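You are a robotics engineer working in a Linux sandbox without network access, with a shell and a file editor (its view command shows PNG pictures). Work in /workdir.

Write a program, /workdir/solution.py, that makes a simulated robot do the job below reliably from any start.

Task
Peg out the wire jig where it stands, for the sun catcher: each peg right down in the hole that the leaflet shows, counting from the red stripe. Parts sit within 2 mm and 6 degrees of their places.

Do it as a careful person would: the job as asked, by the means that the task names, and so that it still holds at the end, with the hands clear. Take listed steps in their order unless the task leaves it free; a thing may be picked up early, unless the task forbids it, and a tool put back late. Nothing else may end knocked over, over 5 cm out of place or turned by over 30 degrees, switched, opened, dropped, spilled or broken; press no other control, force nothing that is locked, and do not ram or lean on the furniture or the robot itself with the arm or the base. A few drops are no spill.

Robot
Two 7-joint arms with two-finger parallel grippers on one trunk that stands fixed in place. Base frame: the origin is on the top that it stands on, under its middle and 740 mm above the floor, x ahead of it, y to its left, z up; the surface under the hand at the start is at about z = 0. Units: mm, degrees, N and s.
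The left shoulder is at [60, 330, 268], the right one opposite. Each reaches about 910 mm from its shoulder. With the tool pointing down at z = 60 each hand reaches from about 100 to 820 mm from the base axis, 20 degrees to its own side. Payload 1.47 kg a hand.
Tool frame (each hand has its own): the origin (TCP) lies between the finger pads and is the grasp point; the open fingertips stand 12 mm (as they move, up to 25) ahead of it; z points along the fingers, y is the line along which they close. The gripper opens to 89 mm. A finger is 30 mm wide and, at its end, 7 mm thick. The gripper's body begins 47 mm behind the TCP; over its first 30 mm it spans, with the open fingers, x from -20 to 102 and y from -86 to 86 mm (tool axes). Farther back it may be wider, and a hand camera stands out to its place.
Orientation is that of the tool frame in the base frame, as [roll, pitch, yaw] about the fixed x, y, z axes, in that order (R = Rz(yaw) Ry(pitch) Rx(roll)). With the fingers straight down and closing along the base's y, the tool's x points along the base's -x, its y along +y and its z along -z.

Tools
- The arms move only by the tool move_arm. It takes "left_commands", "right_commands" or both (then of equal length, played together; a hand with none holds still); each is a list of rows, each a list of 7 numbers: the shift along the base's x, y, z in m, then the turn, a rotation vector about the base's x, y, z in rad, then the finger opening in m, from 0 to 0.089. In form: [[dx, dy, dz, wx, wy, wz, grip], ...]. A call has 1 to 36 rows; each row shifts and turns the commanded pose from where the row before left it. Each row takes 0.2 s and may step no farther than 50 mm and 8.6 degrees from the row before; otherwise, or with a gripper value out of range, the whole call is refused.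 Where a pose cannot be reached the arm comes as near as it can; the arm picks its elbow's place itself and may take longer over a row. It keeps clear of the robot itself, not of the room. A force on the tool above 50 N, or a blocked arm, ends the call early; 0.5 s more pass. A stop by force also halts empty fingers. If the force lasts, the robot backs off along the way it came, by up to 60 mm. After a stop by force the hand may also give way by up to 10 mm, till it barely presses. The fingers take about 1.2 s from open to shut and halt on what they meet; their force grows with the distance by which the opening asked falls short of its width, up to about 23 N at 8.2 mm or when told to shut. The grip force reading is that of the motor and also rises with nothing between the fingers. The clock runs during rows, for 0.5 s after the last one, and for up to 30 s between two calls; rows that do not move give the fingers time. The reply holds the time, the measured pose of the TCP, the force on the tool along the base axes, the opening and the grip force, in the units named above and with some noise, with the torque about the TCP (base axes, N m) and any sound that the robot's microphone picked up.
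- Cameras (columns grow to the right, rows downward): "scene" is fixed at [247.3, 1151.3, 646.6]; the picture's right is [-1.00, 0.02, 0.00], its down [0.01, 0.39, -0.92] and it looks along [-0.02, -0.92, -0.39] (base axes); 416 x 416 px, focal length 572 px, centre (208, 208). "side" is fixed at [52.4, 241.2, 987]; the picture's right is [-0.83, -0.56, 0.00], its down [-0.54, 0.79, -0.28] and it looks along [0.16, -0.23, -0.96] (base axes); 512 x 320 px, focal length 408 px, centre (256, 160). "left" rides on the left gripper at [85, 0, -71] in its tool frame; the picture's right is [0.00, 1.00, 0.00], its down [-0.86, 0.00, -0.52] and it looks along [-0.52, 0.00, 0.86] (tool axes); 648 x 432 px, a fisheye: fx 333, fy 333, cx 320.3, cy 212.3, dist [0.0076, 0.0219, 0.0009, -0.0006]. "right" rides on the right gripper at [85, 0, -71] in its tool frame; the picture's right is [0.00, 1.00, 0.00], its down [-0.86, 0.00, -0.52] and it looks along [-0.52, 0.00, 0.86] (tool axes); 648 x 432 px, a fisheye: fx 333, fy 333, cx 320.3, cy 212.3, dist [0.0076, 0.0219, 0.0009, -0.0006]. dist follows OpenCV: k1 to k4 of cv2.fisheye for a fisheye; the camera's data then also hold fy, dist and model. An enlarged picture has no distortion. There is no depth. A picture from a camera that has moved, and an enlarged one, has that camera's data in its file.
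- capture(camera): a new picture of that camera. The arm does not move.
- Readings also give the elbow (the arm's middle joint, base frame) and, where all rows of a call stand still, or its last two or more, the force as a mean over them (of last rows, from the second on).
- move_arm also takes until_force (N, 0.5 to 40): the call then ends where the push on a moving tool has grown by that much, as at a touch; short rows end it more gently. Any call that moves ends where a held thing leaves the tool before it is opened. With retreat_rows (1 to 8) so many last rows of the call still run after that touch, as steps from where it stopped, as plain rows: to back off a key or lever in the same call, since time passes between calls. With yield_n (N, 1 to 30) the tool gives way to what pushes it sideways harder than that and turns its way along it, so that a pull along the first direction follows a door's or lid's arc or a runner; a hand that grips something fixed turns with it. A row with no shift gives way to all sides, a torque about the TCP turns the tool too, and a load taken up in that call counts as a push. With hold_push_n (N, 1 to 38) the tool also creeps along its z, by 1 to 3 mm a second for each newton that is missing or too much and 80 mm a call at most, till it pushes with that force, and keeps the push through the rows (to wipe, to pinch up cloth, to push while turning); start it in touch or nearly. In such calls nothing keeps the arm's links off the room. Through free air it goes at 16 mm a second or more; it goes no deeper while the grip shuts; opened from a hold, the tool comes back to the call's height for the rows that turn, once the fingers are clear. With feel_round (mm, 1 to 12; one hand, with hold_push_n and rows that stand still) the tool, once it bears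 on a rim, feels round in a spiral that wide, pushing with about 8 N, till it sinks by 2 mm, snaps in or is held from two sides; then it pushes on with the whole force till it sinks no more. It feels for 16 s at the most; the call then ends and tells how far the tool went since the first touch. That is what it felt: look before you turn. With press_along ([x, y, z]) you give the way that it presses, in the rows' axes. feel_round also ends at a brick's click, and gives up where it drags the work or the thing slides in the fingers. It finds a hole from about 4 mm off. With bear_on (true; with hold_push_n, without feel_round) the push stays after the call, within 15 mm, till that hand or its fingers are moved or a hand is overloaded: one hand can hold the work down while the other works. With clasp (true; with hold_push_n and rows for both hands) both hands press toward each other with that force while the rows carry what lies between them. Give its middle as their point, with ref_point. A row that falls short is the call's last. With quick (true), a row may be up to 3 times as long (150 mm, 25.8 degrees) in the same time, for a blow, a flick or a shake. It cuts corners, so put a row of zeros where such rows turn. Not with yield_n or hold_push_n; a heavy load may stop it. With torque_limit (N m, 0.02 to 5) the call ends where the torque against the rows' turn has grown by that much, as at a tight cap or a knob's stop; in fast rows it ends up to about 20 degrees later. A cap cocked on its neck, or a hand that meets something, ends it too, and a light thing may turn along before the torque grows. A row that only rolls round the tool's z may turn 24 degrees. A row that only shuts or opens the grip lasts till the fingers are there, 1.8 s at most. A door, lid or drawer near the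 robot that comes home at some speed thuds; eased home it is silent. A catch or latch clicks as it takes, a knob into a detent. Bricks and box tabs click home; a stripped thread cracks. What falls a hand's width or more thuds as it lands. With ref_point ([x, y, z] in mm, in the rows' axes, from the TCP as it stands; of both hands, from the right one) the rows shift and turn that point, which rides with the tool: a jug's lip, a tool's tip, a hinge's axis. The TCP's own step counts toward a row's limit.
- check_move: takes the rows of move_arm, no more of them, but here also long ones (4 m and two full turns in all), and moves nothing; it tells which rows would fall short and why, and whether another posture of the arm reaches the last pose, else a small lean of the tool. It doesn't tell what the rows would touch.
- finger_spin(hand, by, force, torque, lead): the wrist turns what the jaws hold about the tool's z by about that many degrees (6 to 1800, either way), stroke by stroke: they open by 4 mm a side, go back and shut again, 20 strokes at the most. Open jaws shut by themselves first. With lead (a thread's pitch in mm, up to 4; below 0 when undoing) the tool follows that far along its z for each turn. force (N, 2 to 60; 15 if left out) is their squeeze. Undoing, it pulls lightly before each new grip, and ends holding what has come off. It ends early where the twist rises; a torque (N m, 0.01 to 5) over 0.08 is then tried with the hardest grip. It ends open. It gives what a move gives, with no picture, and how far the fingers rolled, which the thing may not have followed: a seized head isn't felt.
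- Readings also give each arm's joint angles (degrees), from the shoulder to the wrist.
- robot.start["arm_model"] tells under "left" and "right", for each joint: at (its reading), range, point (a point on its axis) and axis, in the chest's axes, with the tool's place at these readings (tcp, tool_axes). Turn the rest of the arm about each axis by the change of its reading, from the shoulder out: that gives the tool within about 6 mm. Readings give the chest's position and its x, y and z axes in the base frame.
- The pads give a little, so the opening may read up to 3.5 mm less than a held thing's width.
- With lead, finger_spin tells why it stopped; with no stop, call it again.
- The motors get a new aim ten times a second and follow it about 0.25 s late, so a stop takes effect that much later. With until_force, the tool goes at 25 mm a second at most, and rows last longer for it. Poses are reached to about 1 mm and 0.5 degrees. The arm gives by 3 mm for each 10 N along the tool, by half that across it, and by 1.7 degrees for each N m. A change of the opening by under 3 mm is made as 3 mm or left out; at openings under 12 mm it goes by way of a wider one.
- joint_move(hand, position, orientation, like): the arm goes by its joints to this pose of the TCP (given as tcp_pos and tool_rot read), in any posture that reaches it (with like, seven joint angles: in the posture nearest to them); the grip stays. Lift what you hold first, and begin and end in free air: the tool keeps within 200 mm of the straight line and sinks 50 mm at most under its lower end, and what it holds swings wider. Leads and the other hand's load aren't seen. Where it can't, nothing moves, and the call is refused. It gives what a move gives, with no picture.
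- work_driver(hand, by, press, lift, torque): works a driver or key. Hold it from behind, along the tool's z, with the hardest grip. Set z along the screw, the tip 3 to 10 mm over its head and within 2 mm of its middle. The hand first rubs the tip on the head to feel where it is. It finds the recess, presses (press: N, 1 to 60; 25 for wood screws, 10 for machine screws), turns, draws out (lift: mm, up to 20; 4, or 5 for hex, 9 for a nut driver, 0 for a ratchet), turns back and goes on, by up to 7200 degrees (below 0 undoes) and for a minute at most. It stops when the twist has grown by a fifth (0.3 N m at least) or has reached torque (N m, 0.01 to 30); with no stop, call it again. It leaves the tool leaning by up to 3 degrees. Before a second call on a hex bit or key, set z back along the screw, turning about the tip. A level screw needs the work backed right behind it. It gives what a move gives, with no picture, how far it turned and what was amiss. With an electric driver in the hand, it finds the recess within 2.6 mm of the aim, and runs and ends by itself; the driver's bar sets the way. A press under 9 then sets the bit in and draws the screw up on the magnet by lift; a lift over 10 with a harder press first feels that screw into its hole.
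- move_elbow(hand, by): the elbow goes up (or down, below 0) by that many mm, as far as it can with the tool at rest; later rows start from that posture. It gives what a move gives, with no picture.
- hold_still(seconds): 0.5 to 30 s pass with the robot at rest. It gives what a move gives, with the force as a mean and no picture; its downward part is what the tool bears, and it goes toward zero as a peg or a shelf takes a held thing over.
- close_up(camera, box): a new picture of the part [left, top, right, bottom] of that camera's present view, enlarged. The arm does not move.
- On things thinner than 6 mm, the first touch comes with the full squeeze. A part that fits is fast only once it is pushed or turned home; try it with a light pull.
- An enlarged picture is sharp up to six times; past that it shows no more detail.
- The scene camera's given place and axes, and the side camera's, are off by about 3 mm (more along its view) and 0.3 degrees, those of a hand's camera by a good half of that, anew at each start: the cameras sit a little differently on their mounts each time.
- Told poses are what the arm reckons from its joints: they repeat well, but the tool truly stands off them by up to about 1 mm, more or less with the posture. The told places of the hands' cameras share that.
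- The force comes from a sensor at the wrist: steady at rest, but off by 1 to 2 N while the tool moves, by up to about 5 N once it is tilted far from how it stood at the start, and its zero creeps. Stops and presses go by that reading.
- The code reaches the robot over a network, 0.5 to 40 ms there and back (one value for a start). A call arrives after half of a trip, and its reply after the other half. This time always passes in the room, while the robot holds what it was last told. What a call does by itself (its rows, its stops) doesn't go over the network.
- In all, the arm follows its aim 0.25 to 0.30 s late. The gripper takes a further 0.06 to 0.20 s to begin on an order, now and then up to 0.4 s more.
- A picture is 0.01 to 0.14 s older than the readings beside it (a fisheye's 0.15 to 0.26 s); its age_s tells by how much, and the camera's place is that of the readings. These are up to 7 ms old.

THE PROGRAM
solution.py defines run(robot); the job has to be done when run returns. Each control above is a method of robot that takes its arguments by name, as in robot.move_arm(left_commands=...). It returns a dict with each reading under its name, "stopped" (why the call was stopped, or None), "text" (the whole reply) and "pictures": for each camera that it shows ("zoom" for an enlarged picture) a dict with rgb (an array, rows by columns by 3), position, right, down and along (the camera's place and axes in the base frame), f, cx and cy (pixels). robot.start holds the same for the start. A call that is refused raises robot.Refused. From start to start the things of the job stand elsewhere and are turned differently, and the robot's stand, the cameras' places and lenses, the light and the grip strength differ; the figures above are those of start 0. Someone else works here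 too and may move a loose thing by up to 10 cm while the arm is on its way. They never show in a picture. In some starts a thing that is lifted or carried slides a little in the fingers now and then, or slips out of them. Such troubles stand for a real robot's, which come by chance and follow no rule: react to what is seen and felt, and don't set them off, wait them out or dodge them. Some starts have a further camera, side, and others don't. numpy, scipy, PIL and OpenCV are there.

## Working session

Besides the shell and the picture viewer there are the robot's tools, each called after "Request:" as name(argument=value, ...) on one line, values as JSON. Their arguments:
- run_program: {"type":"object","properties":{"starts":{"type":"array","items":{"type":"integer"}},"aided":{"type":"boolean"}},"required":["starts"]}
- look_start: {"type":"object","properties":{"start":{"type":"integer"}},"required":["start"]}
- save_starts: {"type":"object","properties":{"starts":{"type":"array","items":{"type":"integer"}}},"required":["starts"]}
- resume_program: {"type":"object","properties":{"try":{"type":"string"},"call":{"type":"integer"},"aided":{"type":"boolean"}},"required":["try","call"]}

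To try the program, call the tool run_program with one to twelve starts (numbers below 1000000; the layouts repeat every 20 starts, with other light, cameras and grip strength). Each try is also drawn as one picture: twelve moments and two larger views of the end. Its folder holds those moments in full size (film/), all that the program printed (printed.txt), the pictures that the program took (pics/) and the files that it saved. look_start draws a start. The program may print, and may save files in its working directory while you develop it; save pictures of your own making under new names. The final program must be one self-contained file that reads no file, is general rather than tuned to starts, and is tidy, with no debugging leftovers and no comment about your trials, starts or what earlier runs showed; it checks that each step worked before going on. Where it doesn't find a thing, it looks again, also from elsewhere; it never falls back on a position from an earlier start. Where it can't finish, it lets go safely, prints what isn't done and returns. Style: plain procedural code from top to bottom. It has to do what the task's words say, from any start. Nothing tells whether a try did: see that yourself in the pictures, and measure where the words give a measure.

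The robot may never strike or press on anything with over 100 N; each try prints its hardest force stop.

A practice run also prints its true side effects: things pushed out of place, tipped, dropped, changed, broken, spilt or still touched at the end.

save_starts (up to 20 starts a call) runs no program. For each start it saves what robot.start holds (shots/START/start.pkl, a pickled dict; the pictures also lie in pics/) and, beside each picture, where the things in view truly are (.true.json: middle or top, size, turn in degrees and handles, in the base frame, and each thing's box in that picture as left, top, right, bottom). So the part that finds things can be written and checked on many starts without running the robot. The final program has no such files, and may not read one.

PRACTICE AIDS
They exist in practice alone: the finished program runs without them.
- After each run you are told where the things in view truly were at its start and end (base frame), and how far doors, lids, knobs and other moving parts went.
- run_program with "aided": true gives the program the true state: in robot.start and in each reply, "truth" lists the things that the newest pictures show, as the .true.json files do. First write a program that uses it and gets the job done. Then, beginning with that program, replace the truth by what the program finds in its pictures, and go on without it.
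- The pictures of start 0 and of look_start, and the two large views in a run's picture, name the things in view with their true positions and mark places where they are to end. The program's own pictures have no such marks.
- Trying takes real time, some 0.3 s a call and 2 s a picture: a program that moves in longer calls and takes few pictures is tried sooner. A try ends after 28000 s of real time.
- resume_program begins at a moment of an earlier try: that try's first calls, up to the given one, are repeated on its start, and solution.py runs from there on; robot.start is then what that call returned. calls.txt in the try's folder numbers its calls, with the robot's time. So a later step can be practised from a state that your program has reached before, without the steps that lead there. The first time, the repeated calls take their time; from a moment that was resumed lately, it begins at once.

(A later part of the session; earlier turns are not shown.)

```bash
cd /workdir && for s in 22 36; do echo == $s; grep -E "DROP|inspect|!!|hand_over|put_down|make_room|survey" runs/017_start$s/log.txt | grep -v "test drop\|fill_hole\|!! pick\|!! insert\|!! hand_over" | sed -E "s/\(\{'foot.*\}, //; s/ +/ /g" | cut -c1-125 | uniq -f1 ; done
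```

```text
== 22
 35.4 -> survey ['b[311. -22. 26.]', 'b[405. 204. 28.]', 'r[450. -3. 14.]', 'r[279. 304. 30.]', 'g[355. -61. 30.]', 'g[352. 2
 92.0 -> inspect blue c[310.4 -21.8 33.5] a[ 0 0 -100] f1.00 true d[-0.4 -0.2 0.5] tilt 0
 136.5 -> inspect blue c[405.6 202.3 33.7] a[ 0 0 -100] f0.98 true d[-0.6 -0.3 0.3] tilt 0
 155.4 DROP blue [369.5 165.3 110. ]
 183.5 -> survey ['b[382. 146. 52.]', 'r[446. -3. 23.]', 'r[282. 300. 34.]', 'g[354. 230. 39.]', 'g[353. -61. 39.]', 'g[238. 
 191.9 -> inspect blue c[383.3 146.7 49.7] a[ 0 0 -100] f0.97 true d[-0.3 0.3 0.3] tilt 0
 233.9 -> inspect red c[445.4 -2.8 22.4] a[ 0 0 -100] f1.00 true d[-0.4 -0.2 0.6] tilt 0
 277.2 -> inspect red c[281.6 299.7 33.8] a[ 0 0 -100] f0.99 true d[-0.6 0.3 0.2] tilt 0
 339.0 -> inspect gold c[352.7 -59.7 35.7] a[ 0 0 -100] f0.99 true d[ 0.3 -0.3 0.3] tilt 0
 381.3 -> inspect gold c[262.9 -59.5 36. ] a[ 0 0 -100] f0.95 true d[ 0.1 -0.5 -0. ] tilt 0
 428.6 -> survey ['g[238. 279. 31.]', 'g[353. 231. 39.]', 'g[262. -57. 39.]'])
 437.7 -> inspect gold c[263.1 -59.7 36. ] a[ 0 0 -100] f0.95 true d[-0.1 -0.3 -0. ] tilt 0
 459.2 DROP gold [323.7 142.7 110. ]
 492.3 -> survey ['g[238. 279. 33.]', 'g[354. 231. 38.]', 'g[363. 201. 20.]'])
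 500.4 -> inspect gold c[362.2 201.3 21.1] a[26 86 43] f0.93 true d[-0.8 -0.5 0.4] tilt 118
 515.1 put_down right
 517.5 !! travel the right arm was stopped on its way: stopped (right hand): the held thing left the tool; the commanded pose
 517.5 !! put_down the right arm was stopped on its way: stopped (right hand): the held thing left the tool; the commanded po
 550.3 -> survey ['g[182. 119. 5.]', 'g[239. 279. 33.]', 'g[354. 230. 39.]'])
 559.4 -> inspect gold c[182.7 118.7 6.3] a[92 39 0] f0.99 true d[-0.2 -0.1 -0.3] tilt 90
 576.1 hand_over right
 618.2 DROP gold [376.4 -6. 110. ]
 649.4 -> survey ['g[353. 230. 39.]', 'g[238. 279. 29.]', 'g[378. -2. 21.]'])
 657.6 -> inspect gold c[379.2 -1.2 17.3] a[ 98 -22 0] f0.79 true d[-0.1 0.5 -0.3] tilt 90
 673.0 put_down left
 698.6 -> inspect gold c[394.4 357.3 5.8] a[-81 -59 0] f1.00 true d[-0.5 0.3 0.2] tilt 90
 716.8 hand_over left
 785.5 -> inspect gold c[352.3 230.4 36.9] a[ 0 0 -100] f0.91 true d[-0.3 -0.4 -0.9] tilt 0
 803.4 DROP gold [380.4 105.9 110. ]
 833.4 -> survey ['g[239. 279. 33.]', 'g[396. 111. 50.]'])
 841.5 -> inspect gold c[393.3 111.3 50.3] a[ 0 0 -100] f0.85 true d[-0.3 -0.3 -0.3] tilt 0
 859.6 DROP gold [308.8 46.5 110. ]
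 888.5 -> survey ['g[288. 59. 37.]', 'g[238. 279. 32.]'])
 897.0 -> inspect gold c[288. 63.5 29.6] a[-76 54 -36] f0.71 true d[ 7.6 -6.8 5.5] tilt 90
 897.0 make_room gold c[288. 63.5 29.6] a[-76 54 -36] f0.71
 904.2 -> inspect gold c[292.5 47.8 38.2] a[ 0 0 -100] f0.87 true d[-0.5 -0.8 -0.2] tilt 0
 918.8 put_down right
 939.8 -> inspect gold c[287.5 65.4 32.7] a[ 70 -71 0] f0.84 true d[-0.7 -0.2 0.3] tilt 90
 939.8 make_room gold c[287.5 65.4 32.7] a[ 70 -71 0] f0.84
 947.0 -> inspect gold c[273.8 86. 37.7] a[ 0 0 -100] f0.96 true d[0.2 0. 0.3] tilt 0
 961.4 put_down right
 986.1 -> inspect gold c[287.6 64.9 31.8] a[ 69 -72 0] f0.79 true d[-0.7 0.4 1.2] tilt 90
1000.7 put_down right
1029.7 -> inspect gold c[172. 126.4 22.4] a[ 0 0 -100] f0.89 true d[ 0. -0.4 0.6] tilt 1
1073.4 -> inspect gold c[ 349.8 -200.9 23.2] a[ 0 0 -100] f0.97 true d[-0.8 -0.1 -0.2] tilt 0
1090.7 !! travel the right arm was stopped on its way: stopped (right hand): the held thing left the tool; the commanded pose
1120.8 -> survey ['g[239. 279. 32.]', 'g[305. -25. 20.]', 'g[ 294. -243. 6.]'])
1130.0 -> inspect gold c[305.9 -25.1 19.7] a[ 37 -87 32] f0.91 true d[-0.1 -0.7 0.4] tilt 111
1145.1 put_down right
1167.3 -> inspect gold c[173.5 127.6 5.7] a[96 27 0] f0.93 true d[-0.2 -0.2 0.3] tilt 90
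1183.9 hand_over right
1252.7 -> inspect gold c[ 295.1 -243.9 5.7] a[-99 12 0] f0.88 true d[-0.2 0.1 0.3] tilt 90
1272.1 hand_over left
1341.0 -> inspect gold c[236.8 277.3 34.6] a[ 0 0 -100] f0.99 true d[ 0.2 -0.3 -0.6] tilt 0
== 36
 33.4 -> survey ['b[ 262. -159. 35.]', 'b[346. 199. 36.]', 'r[ 352. -159. 33.]', 'r[255. 106. 37.]', 'g[ 307. -159. 35.]', 'g
 89.4 -> inspect blue c[ 258.5 -160.8 36.2] a[ 0 0 -100] f0.84 true d[-0.5 0.8 -0.2] tilt 0
 132.5 -> inspect blue c[350.2 197.5 33.6] a[ 0 0 -100] f0.90 true d[-1.2 0.5 0.4] tilt 0
 177.7 -> inspect red c[258.2 103.4 34. ] a[ 0 0 -100] f0.96 true d[-1.2 0.6 -0. ] tilt 0
 197.9 DROP red [ 253.8 -109.4 110. ]
 229.8 -> survey ['r[ 349. -161. 36.]', 'r[ 249. -134. 26.]', 'g[ 303. -161. 38.]', 'g[167. 198. 21.]', 'g[293. 194. 33.]', '
 238.5 -> inspect red c[ 249.1 -134. 27.4] a[ 2 74 -67] f0.99 true d[-1.2 0.6 0.6] tilt 49
 257.0 put_down left
 281.3 -> inspect red c[ 134.5 -125.7 8.4] a[-80 -61 0] f0.96 true d[-0.7 0.3 0.6] tilt 90
 298.1 hand_over left
 343.9 DROP red [292.7 107.7 110. ]
 374.8 -> survey ['r[ 348. -160. 37.]', 'r[300. 100. 35.]', 'g[ 303. -160. 39.]', 'g[ 213. -160. 38.]', 'g[167. 199. 23.]', '
 383.1 -> inspect red c[299.8 100.6 33.8] a[ 0 0 -100] f0.98 true d[-0.8 -0.6 0.2] tilt 0
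 424.5 -> inspect red c[ 348. -160. 36.3] a[ 0 0 -100] f1.00 true d[-0. -0. -0.3] tilt 0
 442.8 DROP red [284.9 -88.6 110. ]
 474.8 -> survey ['b[260. -11. 23.]', 'r[ 289. -132. 27.]', 'g[293. 194. 35.]', 'g[ 303. -160. 39.]', 'g[167. 198. 23.]', 'g[
 483.1 !! inspect there is no blue peg at [260. -11. 23.]
 511.8 -> survey ['r[ 289. -133. 26.]', 'g[ 303. -160. 39.]', 'g[293. 195. 34.]', 'g[167. 199. 22.]', 'g[ 213. -160. 37.]'])
 520.5 -> inspect red c[ 288.5 -133.2 27.2] a[ 2 78 -63] f1.00 true d[-0.7 -0.5 0.6] tilt 50
 535.2 put_down right
 556.8 -> inspect red c[ 413. -349.1 8.8] a[51 86 0] f0.96 true d[-0.1 -0.1 0.2] tilt 90
 574.0 hand_over right
 655.3 -> inspect gold c[ 212.9 -160.7 36.2] a[ 0 0 -100] f0.96 true d[ 0.1 0.7 -0.2] tilt 0
 674.0 DROP gold [ 226.7 -127.4 110. ]
 705.9 -> survey ['g[294. 193. 33.]', 'g[167. 198. 21.]', 'g[ 235. -108. 18.]', 'g[ 304. -161. 38.]'])
 714.2 -> inspect gold c[ 234.2 -105.9 17.2] a[ 26 -97 0] f0.88 true d[-0.8 0.7 -0.2] tilt 90
 730.3 hand_over left
 801.8 -> inspect gold c[166.6 197.1 23.1] a[ 0 0 -100] f0.89 true d[-0.6 -0.1 -0.1] tilt 0
 821.7 DROP gold [242.6 3.1 110. ]
 853.5 -> survey ['g[156. 4. 7.]', 'g[ 303. -160. 39.]', 'g[293. 194. 35.]'])
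 863.7 -> inspect gold c[155.9 3.9 6. ] a[-100 1 0] f0.91 true d[-0.9 0. 0. ] tilt 90
 881.2 put_down right
 906.7 -> inspect gold c[ 419.4 -333.4 5.6] a[-52 -85 0] f1.00 true d[-0.2 -0.4 0.4] tilt 90
 926.6 hand_over right
1001.5 -> inspect gold c[ 303.2 -160.6 36.2] a[ 0 0 -100] f0.95 true d[-0.2 0.6 -0.2] tilt 0
1048.8 -> inspect gold c[293.5 193.8 33.4] a[ 0 0 -100] f1.00 true d[-1.5 0.2 0.6] tilt 0
1067.3 DROP gold [263.4 85. 110. ]
1099.5 -> survey ['g[264. 94. 33.]'])
1111.8 -> inspect gold c[264.8 93.1 34.2] a[ 0 0 -100] f1.00 true d[-0.8 0.9 -0.2] tilt 0
```

```bash
cd /workdir && ls && wc -l src/* && cat dev/build.py && cat src/00_head* src/10_camera*
```

```text
dev
m_left.png
m_right.png
m_scene.png
m_side.png
meas.py
mont.py
ortho.py
pics
runs
shots
show.py
solution.py
src
start0
summ.py
v.png
v2.png
   91 src/00_head.py
   53 src/10_camera.py
  129 src/20_jig.py
   54 src/30_leaflet.py
  191 src/40_pegs.py
  134 src/50_model.py
  147 src/60_move.py
  217 src/70_look.py
  265 src/80_handle.py
  171 src/90_run.py
 1452 total
import sys,glob
# usage: build.py [extra files...] ; joins src/*.py (and extras) into solution.py
src=''.join(open(f).read() for f in sorted(glob.glob('/workdir/src/[0-9]*.py')))
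for f in sys.argv[1:]: src+='\n'+open(f).read()
compile(src,'solution.py','exec')
open('/workdir/solution.py','w').write(src.rstrip()+'\n');print(src.count('\n'),'lines')
"""Pegs out the wire jig as its leaflet shows. Units: mm, degrees, N; base frame unless noted."""
import itertools

import cv2
import numpy as np
from scipy import ndimage
from scipy.optimize import least_squares
from scipy.spatial import cKDTree
from scipy.spatial.transform import Rotation

# The kit. A peg is a dict: colour, centre (of its head) and axis (from the head to the pin).
RADIUS = {'blue': 12.0, 'red': 9.0, 'gold': 6.0}    # of the heads, in the order of the leaflet's steps
HEAD, PIN, PIN_RADIUS = 22.0, 12.0, 3.0
HIGHEST = 66.0      # that the middle of a loose peg's head can lie
PITCH, HOLE_RADIUS, JIG_TOP = 19.0, 3.5, 27.0
NODES = np.array(list(itertools.product(range(-3, 4), repeat=2)), float)   # away from the stripe, leftward
BLOCKS = [('jig', 0, 77, 77, JIG_TOP), ('board', 0, 100, 220, 11.0),       # with the board's two rails: offset to
          ('board', 145, 91, 15, 25.0), ('board', -145, 91, 15, 25.0)]     # the left, half depth, half width, top
LEAN, LEAFLET_WIDTH, LEAFLET_HEIGHT = 27.0, 420.0, 297.0

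# The robot.
SIDE = {'left': 1, 'right': -1}
OTHER = {'left': 'right', 'right': 'left'}
PARKING = {'left': np.array([460, 520, 280.0]), 'right': np.array([480, -375, 260.0])}
GATE = {'left': np.array([340, 300, 270.0]), 'right': np.array([340, -300, 270.0])}    # on the way to parking
MEETING = np.array([280, 0, 200.0])     # where one hand passes a peg to the other
WIDE = 89.0         # the fingers' widest opening
HOVER = 110.0       # the TCP's height for carrying and for a close look
X, Y, UP = np.eye(3)

# Fitting a peg to pictures: the ways in which it may be moved, and the rating from which it counts as seen.
SHIFTS = [[*(3 * way), 0, 0, 0] for way in np.eye(3)]
TILTS = [[0, 0, 0, *(0.2 * way)] for way in np.eye(3)]
GOOD_FIT = 0.5

state = {}      # the newest readings
grips = {}      # per hand: the opening last asked for
held = {}       # per hand: the peg that it holds, in its tool frame
lenses = {}     # per hand: its camera's data, in its tool frame
mounts = {}     # per hand: the measured error of its camera's told place and axes
scene = {}      # what has been seen: jig, board, leaflet, loose and seated pegs


class Trouble(Exception):
    """A step did not work."""


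class NoWay(Trouble):
    """An arm cannot get to a pose; nothing has been touched."""


# ---------------------------------------------------------------- geometry

def unit(v):
    return v / np.linalg.norm(v, axis=-1, keepdims=True)


def turn(vector):
    return cv2.Rodrigues(np.array(vector, float))[0]


def rotvec(matrix):
    return Rotation.from_matrix(matrix).as_rotvec()


def heading(degrees):
    return np.array([np.cos(np.radians(degrees)), np.sin(np.radians(degrees)), 0.0])


def bearing(v):
    return np.degrees(np.arctan2(v[1], v[0]))


def angle_between(a, b):
    return np.degrees(np.arccos(np.clip(unit(a) @ unit(b), -1, 1)))


def frame(z, x):
    """Axes, as columns, with this z and with x as near to the given one as can be."""
    z = unit(z)
    x = unit(x - z * (x @ z))
    return np.column_stack([x, np.cross(z, x), z])


def at_height(point, z):
    return np.array([point[0], point[1], z], float)


def grid(xs, ys):
    return np.stack(np.meshgrid(xs, ys, indexing='ij'), -1)


# ---------------------------------------------------------------- cameras

def camera_pose(view, mount=None):
    """The place and the axes (rows: right, down, along) of the camera that took a view."""
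    mount = mounts[view['hand']] if mount is None else mount
    axes = np.array([view['right'], view['down'], view['along']])
    return view['position'] + mount[:3] @ axes, turn(np.radians(mount[3:])) @ axes


def project(view, points, mount=None):
    """The pixels (column, row) at which points lie in a view."""
    origin, axes = camera_pose(view, mount)
    local = (points - origin) @ axes.T
    if 'dist' in view:
        off_axis = np.maximum(np.linalg.norm(local[..., :2], axis=-1), 1e-9)
        theta = np.arctan2(off_axis, local[..., 2])
        scale = theta * np.polyval([*view['dist'][::-1], 1], np.minimum(theta, 1.4) ** 2) / off_axis
    else:
        scale = 1 / np.maximum(local[..., 2], 1)
    return local[..., :2] * scale[..., None] * [view['f'], view.get('fy', view['f'])] + principal_point(view)


def principal_point(view):
    return np.array([view['cx'], view['cy']]) - 0.5


def sight_line(view, pixel):
    """The camera's place and the direction in which it sees a pixel."""
    origin, axes = camera_pose(view)
    flat = (pixel - principal_point(view)) / [view['f'], view.get('fy', view['f'])]
    if 'dist' in view:
        theta = bent = max(np.linalg.norm(flat), 1e-9)
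        for _ in range(6):
            theta = bent / np.polyval([*view['dist'][::-1], 1], theta ** 2)
        flat = flat * np.tan(theta) / bent
    return origin, unit(np.append(flat, 1) @ axes)


def sample(image, pixels):
    """An image's values at an array (rows by columns by 2) of pixels; zero outside it."""
    return cv2.remap(image, pixels.astype(np.float32), None, cv2.INTER_LINEAR)


def in_picture(view, pixels, margin=2):
    size = np.array(view['rgb'].shape[1::-1])
    return np.all((pixels >= margin) & (pixels <= size - 1 - margin), axis=-1)


def log_colours(view, blur):
    if ('log', blur) not in view:
        view['log', blur] = np.log(cv2.GaussianBlur(view['rgb'].astype(np.float32), (0, 0), blur) + 8)
    return view['log', blur]
```

```bash
cd /workdir && cat src/60_move* src/70_look*
```

```text
# ---------------------------------------------------------------- moving

def note(reply):
    state.update(reply)
    return reply


def rows_to(hand, position, axes=None, step=20):
    """Rows that lead straight from the present pose to another."""
    here, tool = pose(hand)
    way, twist = position - here, np.zeros(3) if axes is None else rotvec(axes @ tool.T)
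    count = int(max(1, np.ceil(np.linalg.norm(way) / step), np.ceil(np.degrees(np.linalg.norm(twist)) / 6)))
    return [[*map(float, way / count / 1000), *map(float, twist / count), grips[hand] / 1000]] * count


def still_rows(hand, count):
    return [[0.0] * 6 + [grips[hand] / 1000]] * count


def play(robot, hand, rows, **options):
    """Plays rows with one hand; returns why they were stopped, or None."""
    for first in range(0, len(rows), 36):
        if note(robot.move_arm(**{hand + '_commands': rows[first:first + 36]}, **options))['stopped']:
            break
    return state['stopped']


def glide(robot, hand, position, axes=None, step=20):
    """Moves a hand in a straight line through free air."""
    for tolerance in (1.5, 3):
        if play(robot, hand, rows_to(hand, position, axes, step)):
            break
        if np.linalg.norm(pose(hand)[0] - position) < tolerance:
            return
    raise Trouble(f'the {hand} hand did not get to {np.round(position)} ({state["stopped"] or "it fell short"})')


def in_reach(robot, hand, position, axes=None):
    """Whether the robot itself finds a straight move in reach."""
    return 'fall short' not in robot.check_move(**{hand + '_commands': rows_to(hand, position, axes, 40)})['text']


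def set_grip(robot, hand, width):
    """Opens or shuts the fingers and waits for them; returns the opening that they come to."""
    grips[hand] = float(width)
    play(robot, hand, still_rows(hand, 3))
    return state[hand + '_gripper_width']


def over_jig(height):
    return at_height(scene['jig'], height)


def swing(robot, hand, position, axes, angles):
    """Takes an arm by its joints to a pose, in the posture given."""
    orientation = Rotation.from_matrix(axes @ turn(1e-3 * Y)).as_euler('xyz', degrees=True)
    try:
        note(robot.joint_move(hand=hand, position=[*map(float, position)], orientation=[*map(float, orientation)],
                              like=[*map(float, angles)]))
    except robot.Refused as refusal:
        raise NoWay(f'the {hand} arm cannot go to {np.round(position)}: {refusal}') from None
    if state['stopped']:
        raise Trouble(f'the {hand} arm was stopped on its way: {state["stopped"]}')


def routes(hand, start, goal):
    """Ways from one posture to another: straight, then along the lane between the trunk and the leaflet.

    The wrist turns over the jig, where it has the most room.
    """
    yield [goal]
    here, there = chain(hand, start)[0], chain(hand, goal)[0]
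    for lift in (0, 70) if 'jig' in scene else ():
        stops = []
        for y in (here[1], scene['jig'][1], there[1]):
            place = np.array([max(scene['jig'][0], 205), y, max(here[2], there[2]) + lift])
            angles = posture(hand, place, wrist_at(hand, place, 0))
            stops.append([] if angles is None else [angles[:6]])
        for first, last in itertools.product(([], stops[0]), ([], stops[2])):
            yield ([np.append(angles, start[6]) for angles in first + stops[1]]
                   + [np.append(angles, goal[6]) for angles in stops[1] + last] + [goal])


def travel(robot, hand, position, axes, twist=0):
    """Takes a hand to a pose in free air, by the first route that is free."""
    start, goal = joints(hand), posture(hand, position, axes, twist)
    if goal is None:
        raise NoWay(f'{np.round(position)} is out of the {hand} arm\'s reach')
    for route in routes(hand, start, goal):
        way = [angles for a, b in zip([start] + route, route) for angles in hops(hand, a, b)]
        if way_is_free(hand, [start] + way):
            for angles in way[:-1]:
                swing(robot, hand, *chain(hand, angles)[:2], angles)
            swing(robot, hand, position, axes, goal)
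            return
    raise NoWay(f'the {hand} hand has no free way to {np.round(position)}')


def wrist_at(hand, position, roll):
    """The axes of a hand that points down at a place, its last joint at this angle."""
    return down(bearing(position - shoulder(hand)) + SIDE[hand] * roll)


def travel_to_any(robot, hand, poses):
    """Takes a hand to the first of some poses that it can get to, and from there on to any further places given.

    It stays at the pose, and returns the pose's number.
    """
    for number, (position, axes, *onward) in enumerate(poses[:12]):
        try:
            travel(robot, hand, position, axes)
        except NoWay:
            continue
        if all(in_reach(robot, hand, place) for place in onward):
            return number
    raise NoWay(f'the {hand} hand cannot get to where it is needed')


def is_parked(hand):
    return np.linalg.norm(pose(hand)[0] - PARKING[hand]) < 10


def park(robot, hand):
    """Takes a hand up and out to its own side, the bulge of its shoulder turned away from the work."""
    if not is_parked(hand):
        travel(robot, hand, GATE[hand], wrist_at(hand, GATE[hand], -120))
        travel(robot, hand, PARKING[hand], wrist_at(hand, PARKING[hand], -120), -52)


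def unpark(robot, hand):
    if is_parked(hand):
        travel(robot, hand, GATE[hand], wrist_at(hand, GATE[hand], -120))


def take_turn(robot, hand):
    """Leaves the bench to one hand."""
    park(robot, OTHER[hand])
    unpark(robot, hand)
    scene['hand'] = hand


def wrist_turn(hand, position, axes):
    """About how far the last joint has to turn for a pose."""
    roll = SIDE[hand] * (bearing(axes[:, 0]) - bearing(position - shoulder(hand)))
    return abs((roll + 180) % 360 - 180 - joints(hand)[6])


# ---------------------------------------------------------------- looking

def lens_of(hand, picture):
    """A hand camera's data, in the tool frame."""
    position, axes = pose(hand)
    lens = dict(picture, hand=hand, position=(picture['position'] - position) @ axes)
    return dict(lens, **{name: picture[name] @ axes for name in ('right', 'down', 'along')})


def look(robot, hand, target=None, half=None):
    """A view by a hand's camera: the whole picture, or an enlarged one that shows so much around a target."""
    note(robot.hold_still(seconds=0.5))
    if target is None:
        return dict(note(robot.capture(camera=hand))['pictures'][hand], hand=hand)
    position, axes = pose(hand)
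    lens, local = lenses[hand], (target - position) @ axes
    size = np.array(lens['rgb'].shape[1::-1])
    reach = min(lens['f'] * np.arctan(half / np.linalg.norm(local - lens['position'])), size.min() / 2)
    middle = np.clip(project(lens, local), reach, size - reach)
    box = [int(edge) for edge in (*(middle - reach), *(middle + reach))]
    return dict(note(robot.close_up(camera=hand, box=box))['pictures']['zoom'], hand=hand)


def look_from(robot, hand, position, azimuth, target=None, half=None):
    """A view from a place, with the camera as near to this side as can be; None if the hand cannot get there."""
    poses = [(position, down(azimuth + off)) for off in (0, 15, -15, 30, -30, 50, -50)]
    try:
        travel_to_any(robot, hand, [p for p in poses if reachable(hand, *p, WIDE)])
    except NoWay:
        return None
    return look(robot, hand, target, half)


def locate_jig(robot, hand):
    """Searches the bench for the jig."""
    set_grip(robot, hand, WIDE)
    for x, y, azimuth in ((210, -30, 180), (150, -60, 165), (270, 20, 180), (230, 60, 120), (260, -90, -120)):
        view = look_from(robot, hand, np.array([x, y, 270.0]), azimuth)
        jig = None if view is None else search_jig(view)
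        if jig is not None:
            scene['jig'] = jig
            return
    raise Trouble('the jig was not found')


def calibrate(robot, hand):
    """Measures how a hand's camera sits on its mount, by looking at the jig from several sides."""
    views = []
    for height, rolls in ((150, (-130, -10, 110)), (180, (150, 50, -70))):
        for roll in rolls:
            azimuth = bearing(wrist_at(hand, over_jig(height), roll)[:, 0])
            view = look_from(robot, hand, over_jig(height), azimuth, over_jig(JIG_TOP), 92)
            views += [] if view is None else [view]
        fit = fit_mount(views)
        if fit is not None:
            mounts[hand], scene['jig'] = fit
            return
        locate_jig(robot, hand)
        views = []
    raise Trouble(f'the {hand} camera does not see the jig\'s holes')


def could_be_loose(point):
    """Whether a place is on the bench around the board, and neither the leaflet's nor a seated peg's."""
    ahead, left = offsets_on('board', point)
    yaw = scene['leaflet']['yaw']
    behind, beside = (point - scene['leaflet']['foot']) @ np.array([heading(yaw), heading(yaw + 90)]).T
    return (point[0] > -60 and ahead < 300 and abs(left) < 470 and (behind < 0 or abs(beside) > LEAFLET_WIDTH / 2)
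            and all(np.linalg.norm(point - peg['centre']) > 11 for peg in scene['seated']))


def survey(robot):
    """Looks over the bench, from other places each time, for the leaflet and the loose pegs."""
    hand = scene['hand']
    set_grip(robot, hand, WIDE)
    scene['surveys'] += 1
    middle = over_jig(270) + (35 * heading(137 * scene['surveys']) if scene['surveys'] > 1 else 0)
    near = max(-50, 170 - middle[0])
    places = [(-60, -80, 180), (-60, 80, 180), (near, -30, 90), (near + 80, -30, 90),
              (near + 80, 30, -90), (near, 30, -90)]
    places.sort(key=lambda place: (SIDE[hand] * (place[2] - bearing(middle - shoulder(hand))) + 180) % 360,
                reverse=joints(hand)[6] > 0)
    views = [look_from(robot, hand, middle + [x, y, 0], azimuth) for x, y, azimuth in places]
    views = [view for view in views if view is not None]
    leaflet = search_leaflet(views) if views else None
    if leaflet is not None:
        scene['leaflet'] = leaflet
    if 'leaflet' not in scene:
        raise Trouble('the leaflet was not found')
    scene['loose'] = [dict(colour=colour, centre=head, axis=-UP)
                      for colour in RADIUS for head in spot_heads(views, colour) if could_be_loose(head)]


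def read_leaflet(robot):
    """The pegs that the leaflet asks for, once two looks at it agree."""
    hand, readings = scene['hand'], []
    for before, beside, height in ((60, 0, 220), (80, 20, 200), (50, -15, 250), (100, 40, 180), (70, 30, 280)):
        yaw = scene['leaflet']['yaw']
        position = at_height(plan_panel() - before * heading(yaw) + beside * heading(yaw + 90), height)
        view = look_from(robot, hand, position, yaw + 180, plan_panel(), 95)
        reading = None if view is None else read_panel(view)
        if reading and reading in readings:
            return reading
        readings.append(reading)
    raise Trouble('the leaflet could not be read')


def hover_poses(hand, point):
    """The poses for a close look at a place: upright ones first, and those that need little turning."""
    poses = []
    for lean, azimuth in itertools.product((0, -15), range(0, 360, 20)):
        axes = down(azimuth, lean)
        position = point + axes[:, 2] * (HOVER - point[2]) / axes[2, 2]
        if clearance(position, axes, WIDE, tall_things()) > 14:
            poses.append((wrist_turn(hand, position, axes) - 30 * lean, position, axes))
    poses.sort(key=lambda option: option[0])
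    return list(itertools.islice(((p, a) for _, p, a in poses if posture(hand, p, a) is not None), 16))


def inspect(robot, peg):
    """Looks closely from two sides at a peg and at all that is near it; returns the peg as it truly stands."""
    place = peg['centre']
    hands = sorted(SIDE, key=lambda hand: (len(hover_poses(hand, place)) < 6, hand != scene['hand']))
    scene['loose'] = [other for other in scene['loose'] if other is not peg]
    for hand in hands:
        poses = hover_poses(hand, place)
        if len(poses) < 2:
            continue
        take_turn(robot, hand)
        set_grip(robot, hand, WIDE)
        try:
            first = poses[travel_to_any(robot, hand, poses)][1]
            views = [look(robot, hand, place, 70)]
            apart = [(angle_between(axes[:, 0], first[:, 0]), position, axes) for position, axes in poses]
            apart.sort(key=lambda option: abs(option[0] - 80))
            travel_to_any(robot, hand, [option[1:] for option in apart if option[0] > 30])
            views.append(look(robot, hand, place, 70))
            break
        except NoWay:
            continue
    else:
        raise Trouble(f'no hand gets to the {peg["colour"]} peg at {np.round(place)}')
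    near = [other for other in scene['loose'] if np.linalg.norm(other['centre'] - place) < 45]
    guesses = [(colour, head) for colour in RADIUS for head in spot_heads(views, colour)]
    found = []
    for colour, guess in guesses + [(other['colour'], other['centre']) for other in [peg] + near]:
        if could_be_loose(guess) and all(np.linalg.norm(guess - seen['centre']) > 11 for seen in found):
            seen = fit_loose_peg(views, colour, guess)
            if seen and could_be_loose(seen['centre']) and is_apart(seen, found, 11):
                found.append(seen)
    scene['loose'] = found + [other for other in scene['loose']
                              if np.linalg.norm(other['centre'] - place) >= 45 and is_apart(other, found, 18)]
    found = [seen for seen in found if seen['colour'] == peg['colour']]
    if not found:
        raise Trouble(f'there is no {peg["colour"]} peg at {np.round(place)}')
    return min(found, key=lambda seen: np.linalg.norm(seen['centre'] - place))


def is_apart(peg, others, distance):
    return all(np.linalg.norm(peg['centre'] - other['centre']) > distance
               for other in others if other['colour'] == peg['colour'])


def in_base(hand, peg):
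    """A peg that is given in a hand's tool frame, in the base frame."""
    position, axes = pose(hand)
    return dict(peg, centre=position + axes @ peg['centre'], axis=axes @ peg['axis'])


def pad_gap(peg, across):
    """How far apart a peg holds pads that close along this line: by its sides or by its ends."""
    return HEAD + PIN if abs(peg['axis'] @ across) > 0.7 else 2 * RADIUS[peg['colour']]


def in_tool(hand, peg):
    """A peg that a hand's pads have squared up between them, in the tool frame."""
    position, axes = pose(hand)
    axis = peg['axis'] @ axes
    axis = unit(axis * (Y if pad_gap(peg, axes[:, 1]) == HEAD + PIN else X + UP))
    return dict(peg, centre=(peg['centre'] - position) @ axes * (X + UP) - PIN / 2 * axis * Y, axis=axis)


def pitch_of(peg):
    """The angle from the tool's z toward its x at which a held peg's pin points."""
    return np.degrees(np.arctan2(peg['axis'][0], peg['axis'][2]))


def is_holding(hand):
    return hand in held and abs(state[hand + '_gripper_width'] - pad_gap(held[hand], Y)) < 3.5


def check_hold(robot, hand, slide=UP, helper=None):
    """Looks how the held peg sits between the fingers now; returns the view of the hand's own camera.

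    One camera can hardly tell how far off the peg is. So the peg is taken to have slid only along the tool axis
    given, unless a helper's camera sees it too or another place fits clearly better.
    """
    peg, axes = in_base(hand, held[hand]), pose(hand)[1]
    views = [look(robot, camera, peg['centre'], 42) for camera in (hand, helper) if camera]
    if not is_holding(hand):
        raise Trouble(f'the {peg["colour"]} peg is not between the {hand} pads')
    across = axes[:, 1]
    any_shift, tilt = [[*(axes @ way), 0, 0, 0] for way in (Y, 3 * X, 3 * UP)], [[0, 0, 0, *(0.2 * across)]]
    options = []
    for cost, shifts in ((0, any_shift if helper else [any_shift[0], [*(3 * axes @ slide), 0, 0, 0]]), (0.2, any_shift)):
        fits = [fit_head(views, peg, shifts + tilt, (2, 2, 1.5, 1.5, 1, 1))]
        fits += [fit_head(views, dict(peg, axis=turn(np.radians(pitch) * across) @ peg['axis']), shifts + tilt)
                 for pitch in (0, -20, 20, -45, 45)]
        options += [(cost + angle_between(fit['axis'], peg['axis']) / 300 - fit['score'], fit, shifts) for fit in fits]
    _, seen, shifts = min(options, key=lambda option: option[0])
    if seen['fit'] < GOOD_FIT:
        raise Trouble(f'the {peg["colour"]} peg is not seen between the {hand} pads')
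    if angle_between(seen['axis'], peg['axis']) < 3 + 4 / len(views):
        seen = fit_head(views, dict(seen, axis=peg['axis']), shifts, (1.5, 1, 1))
    held[hand] = in_tool(hand, seen)
    return views[0]
```

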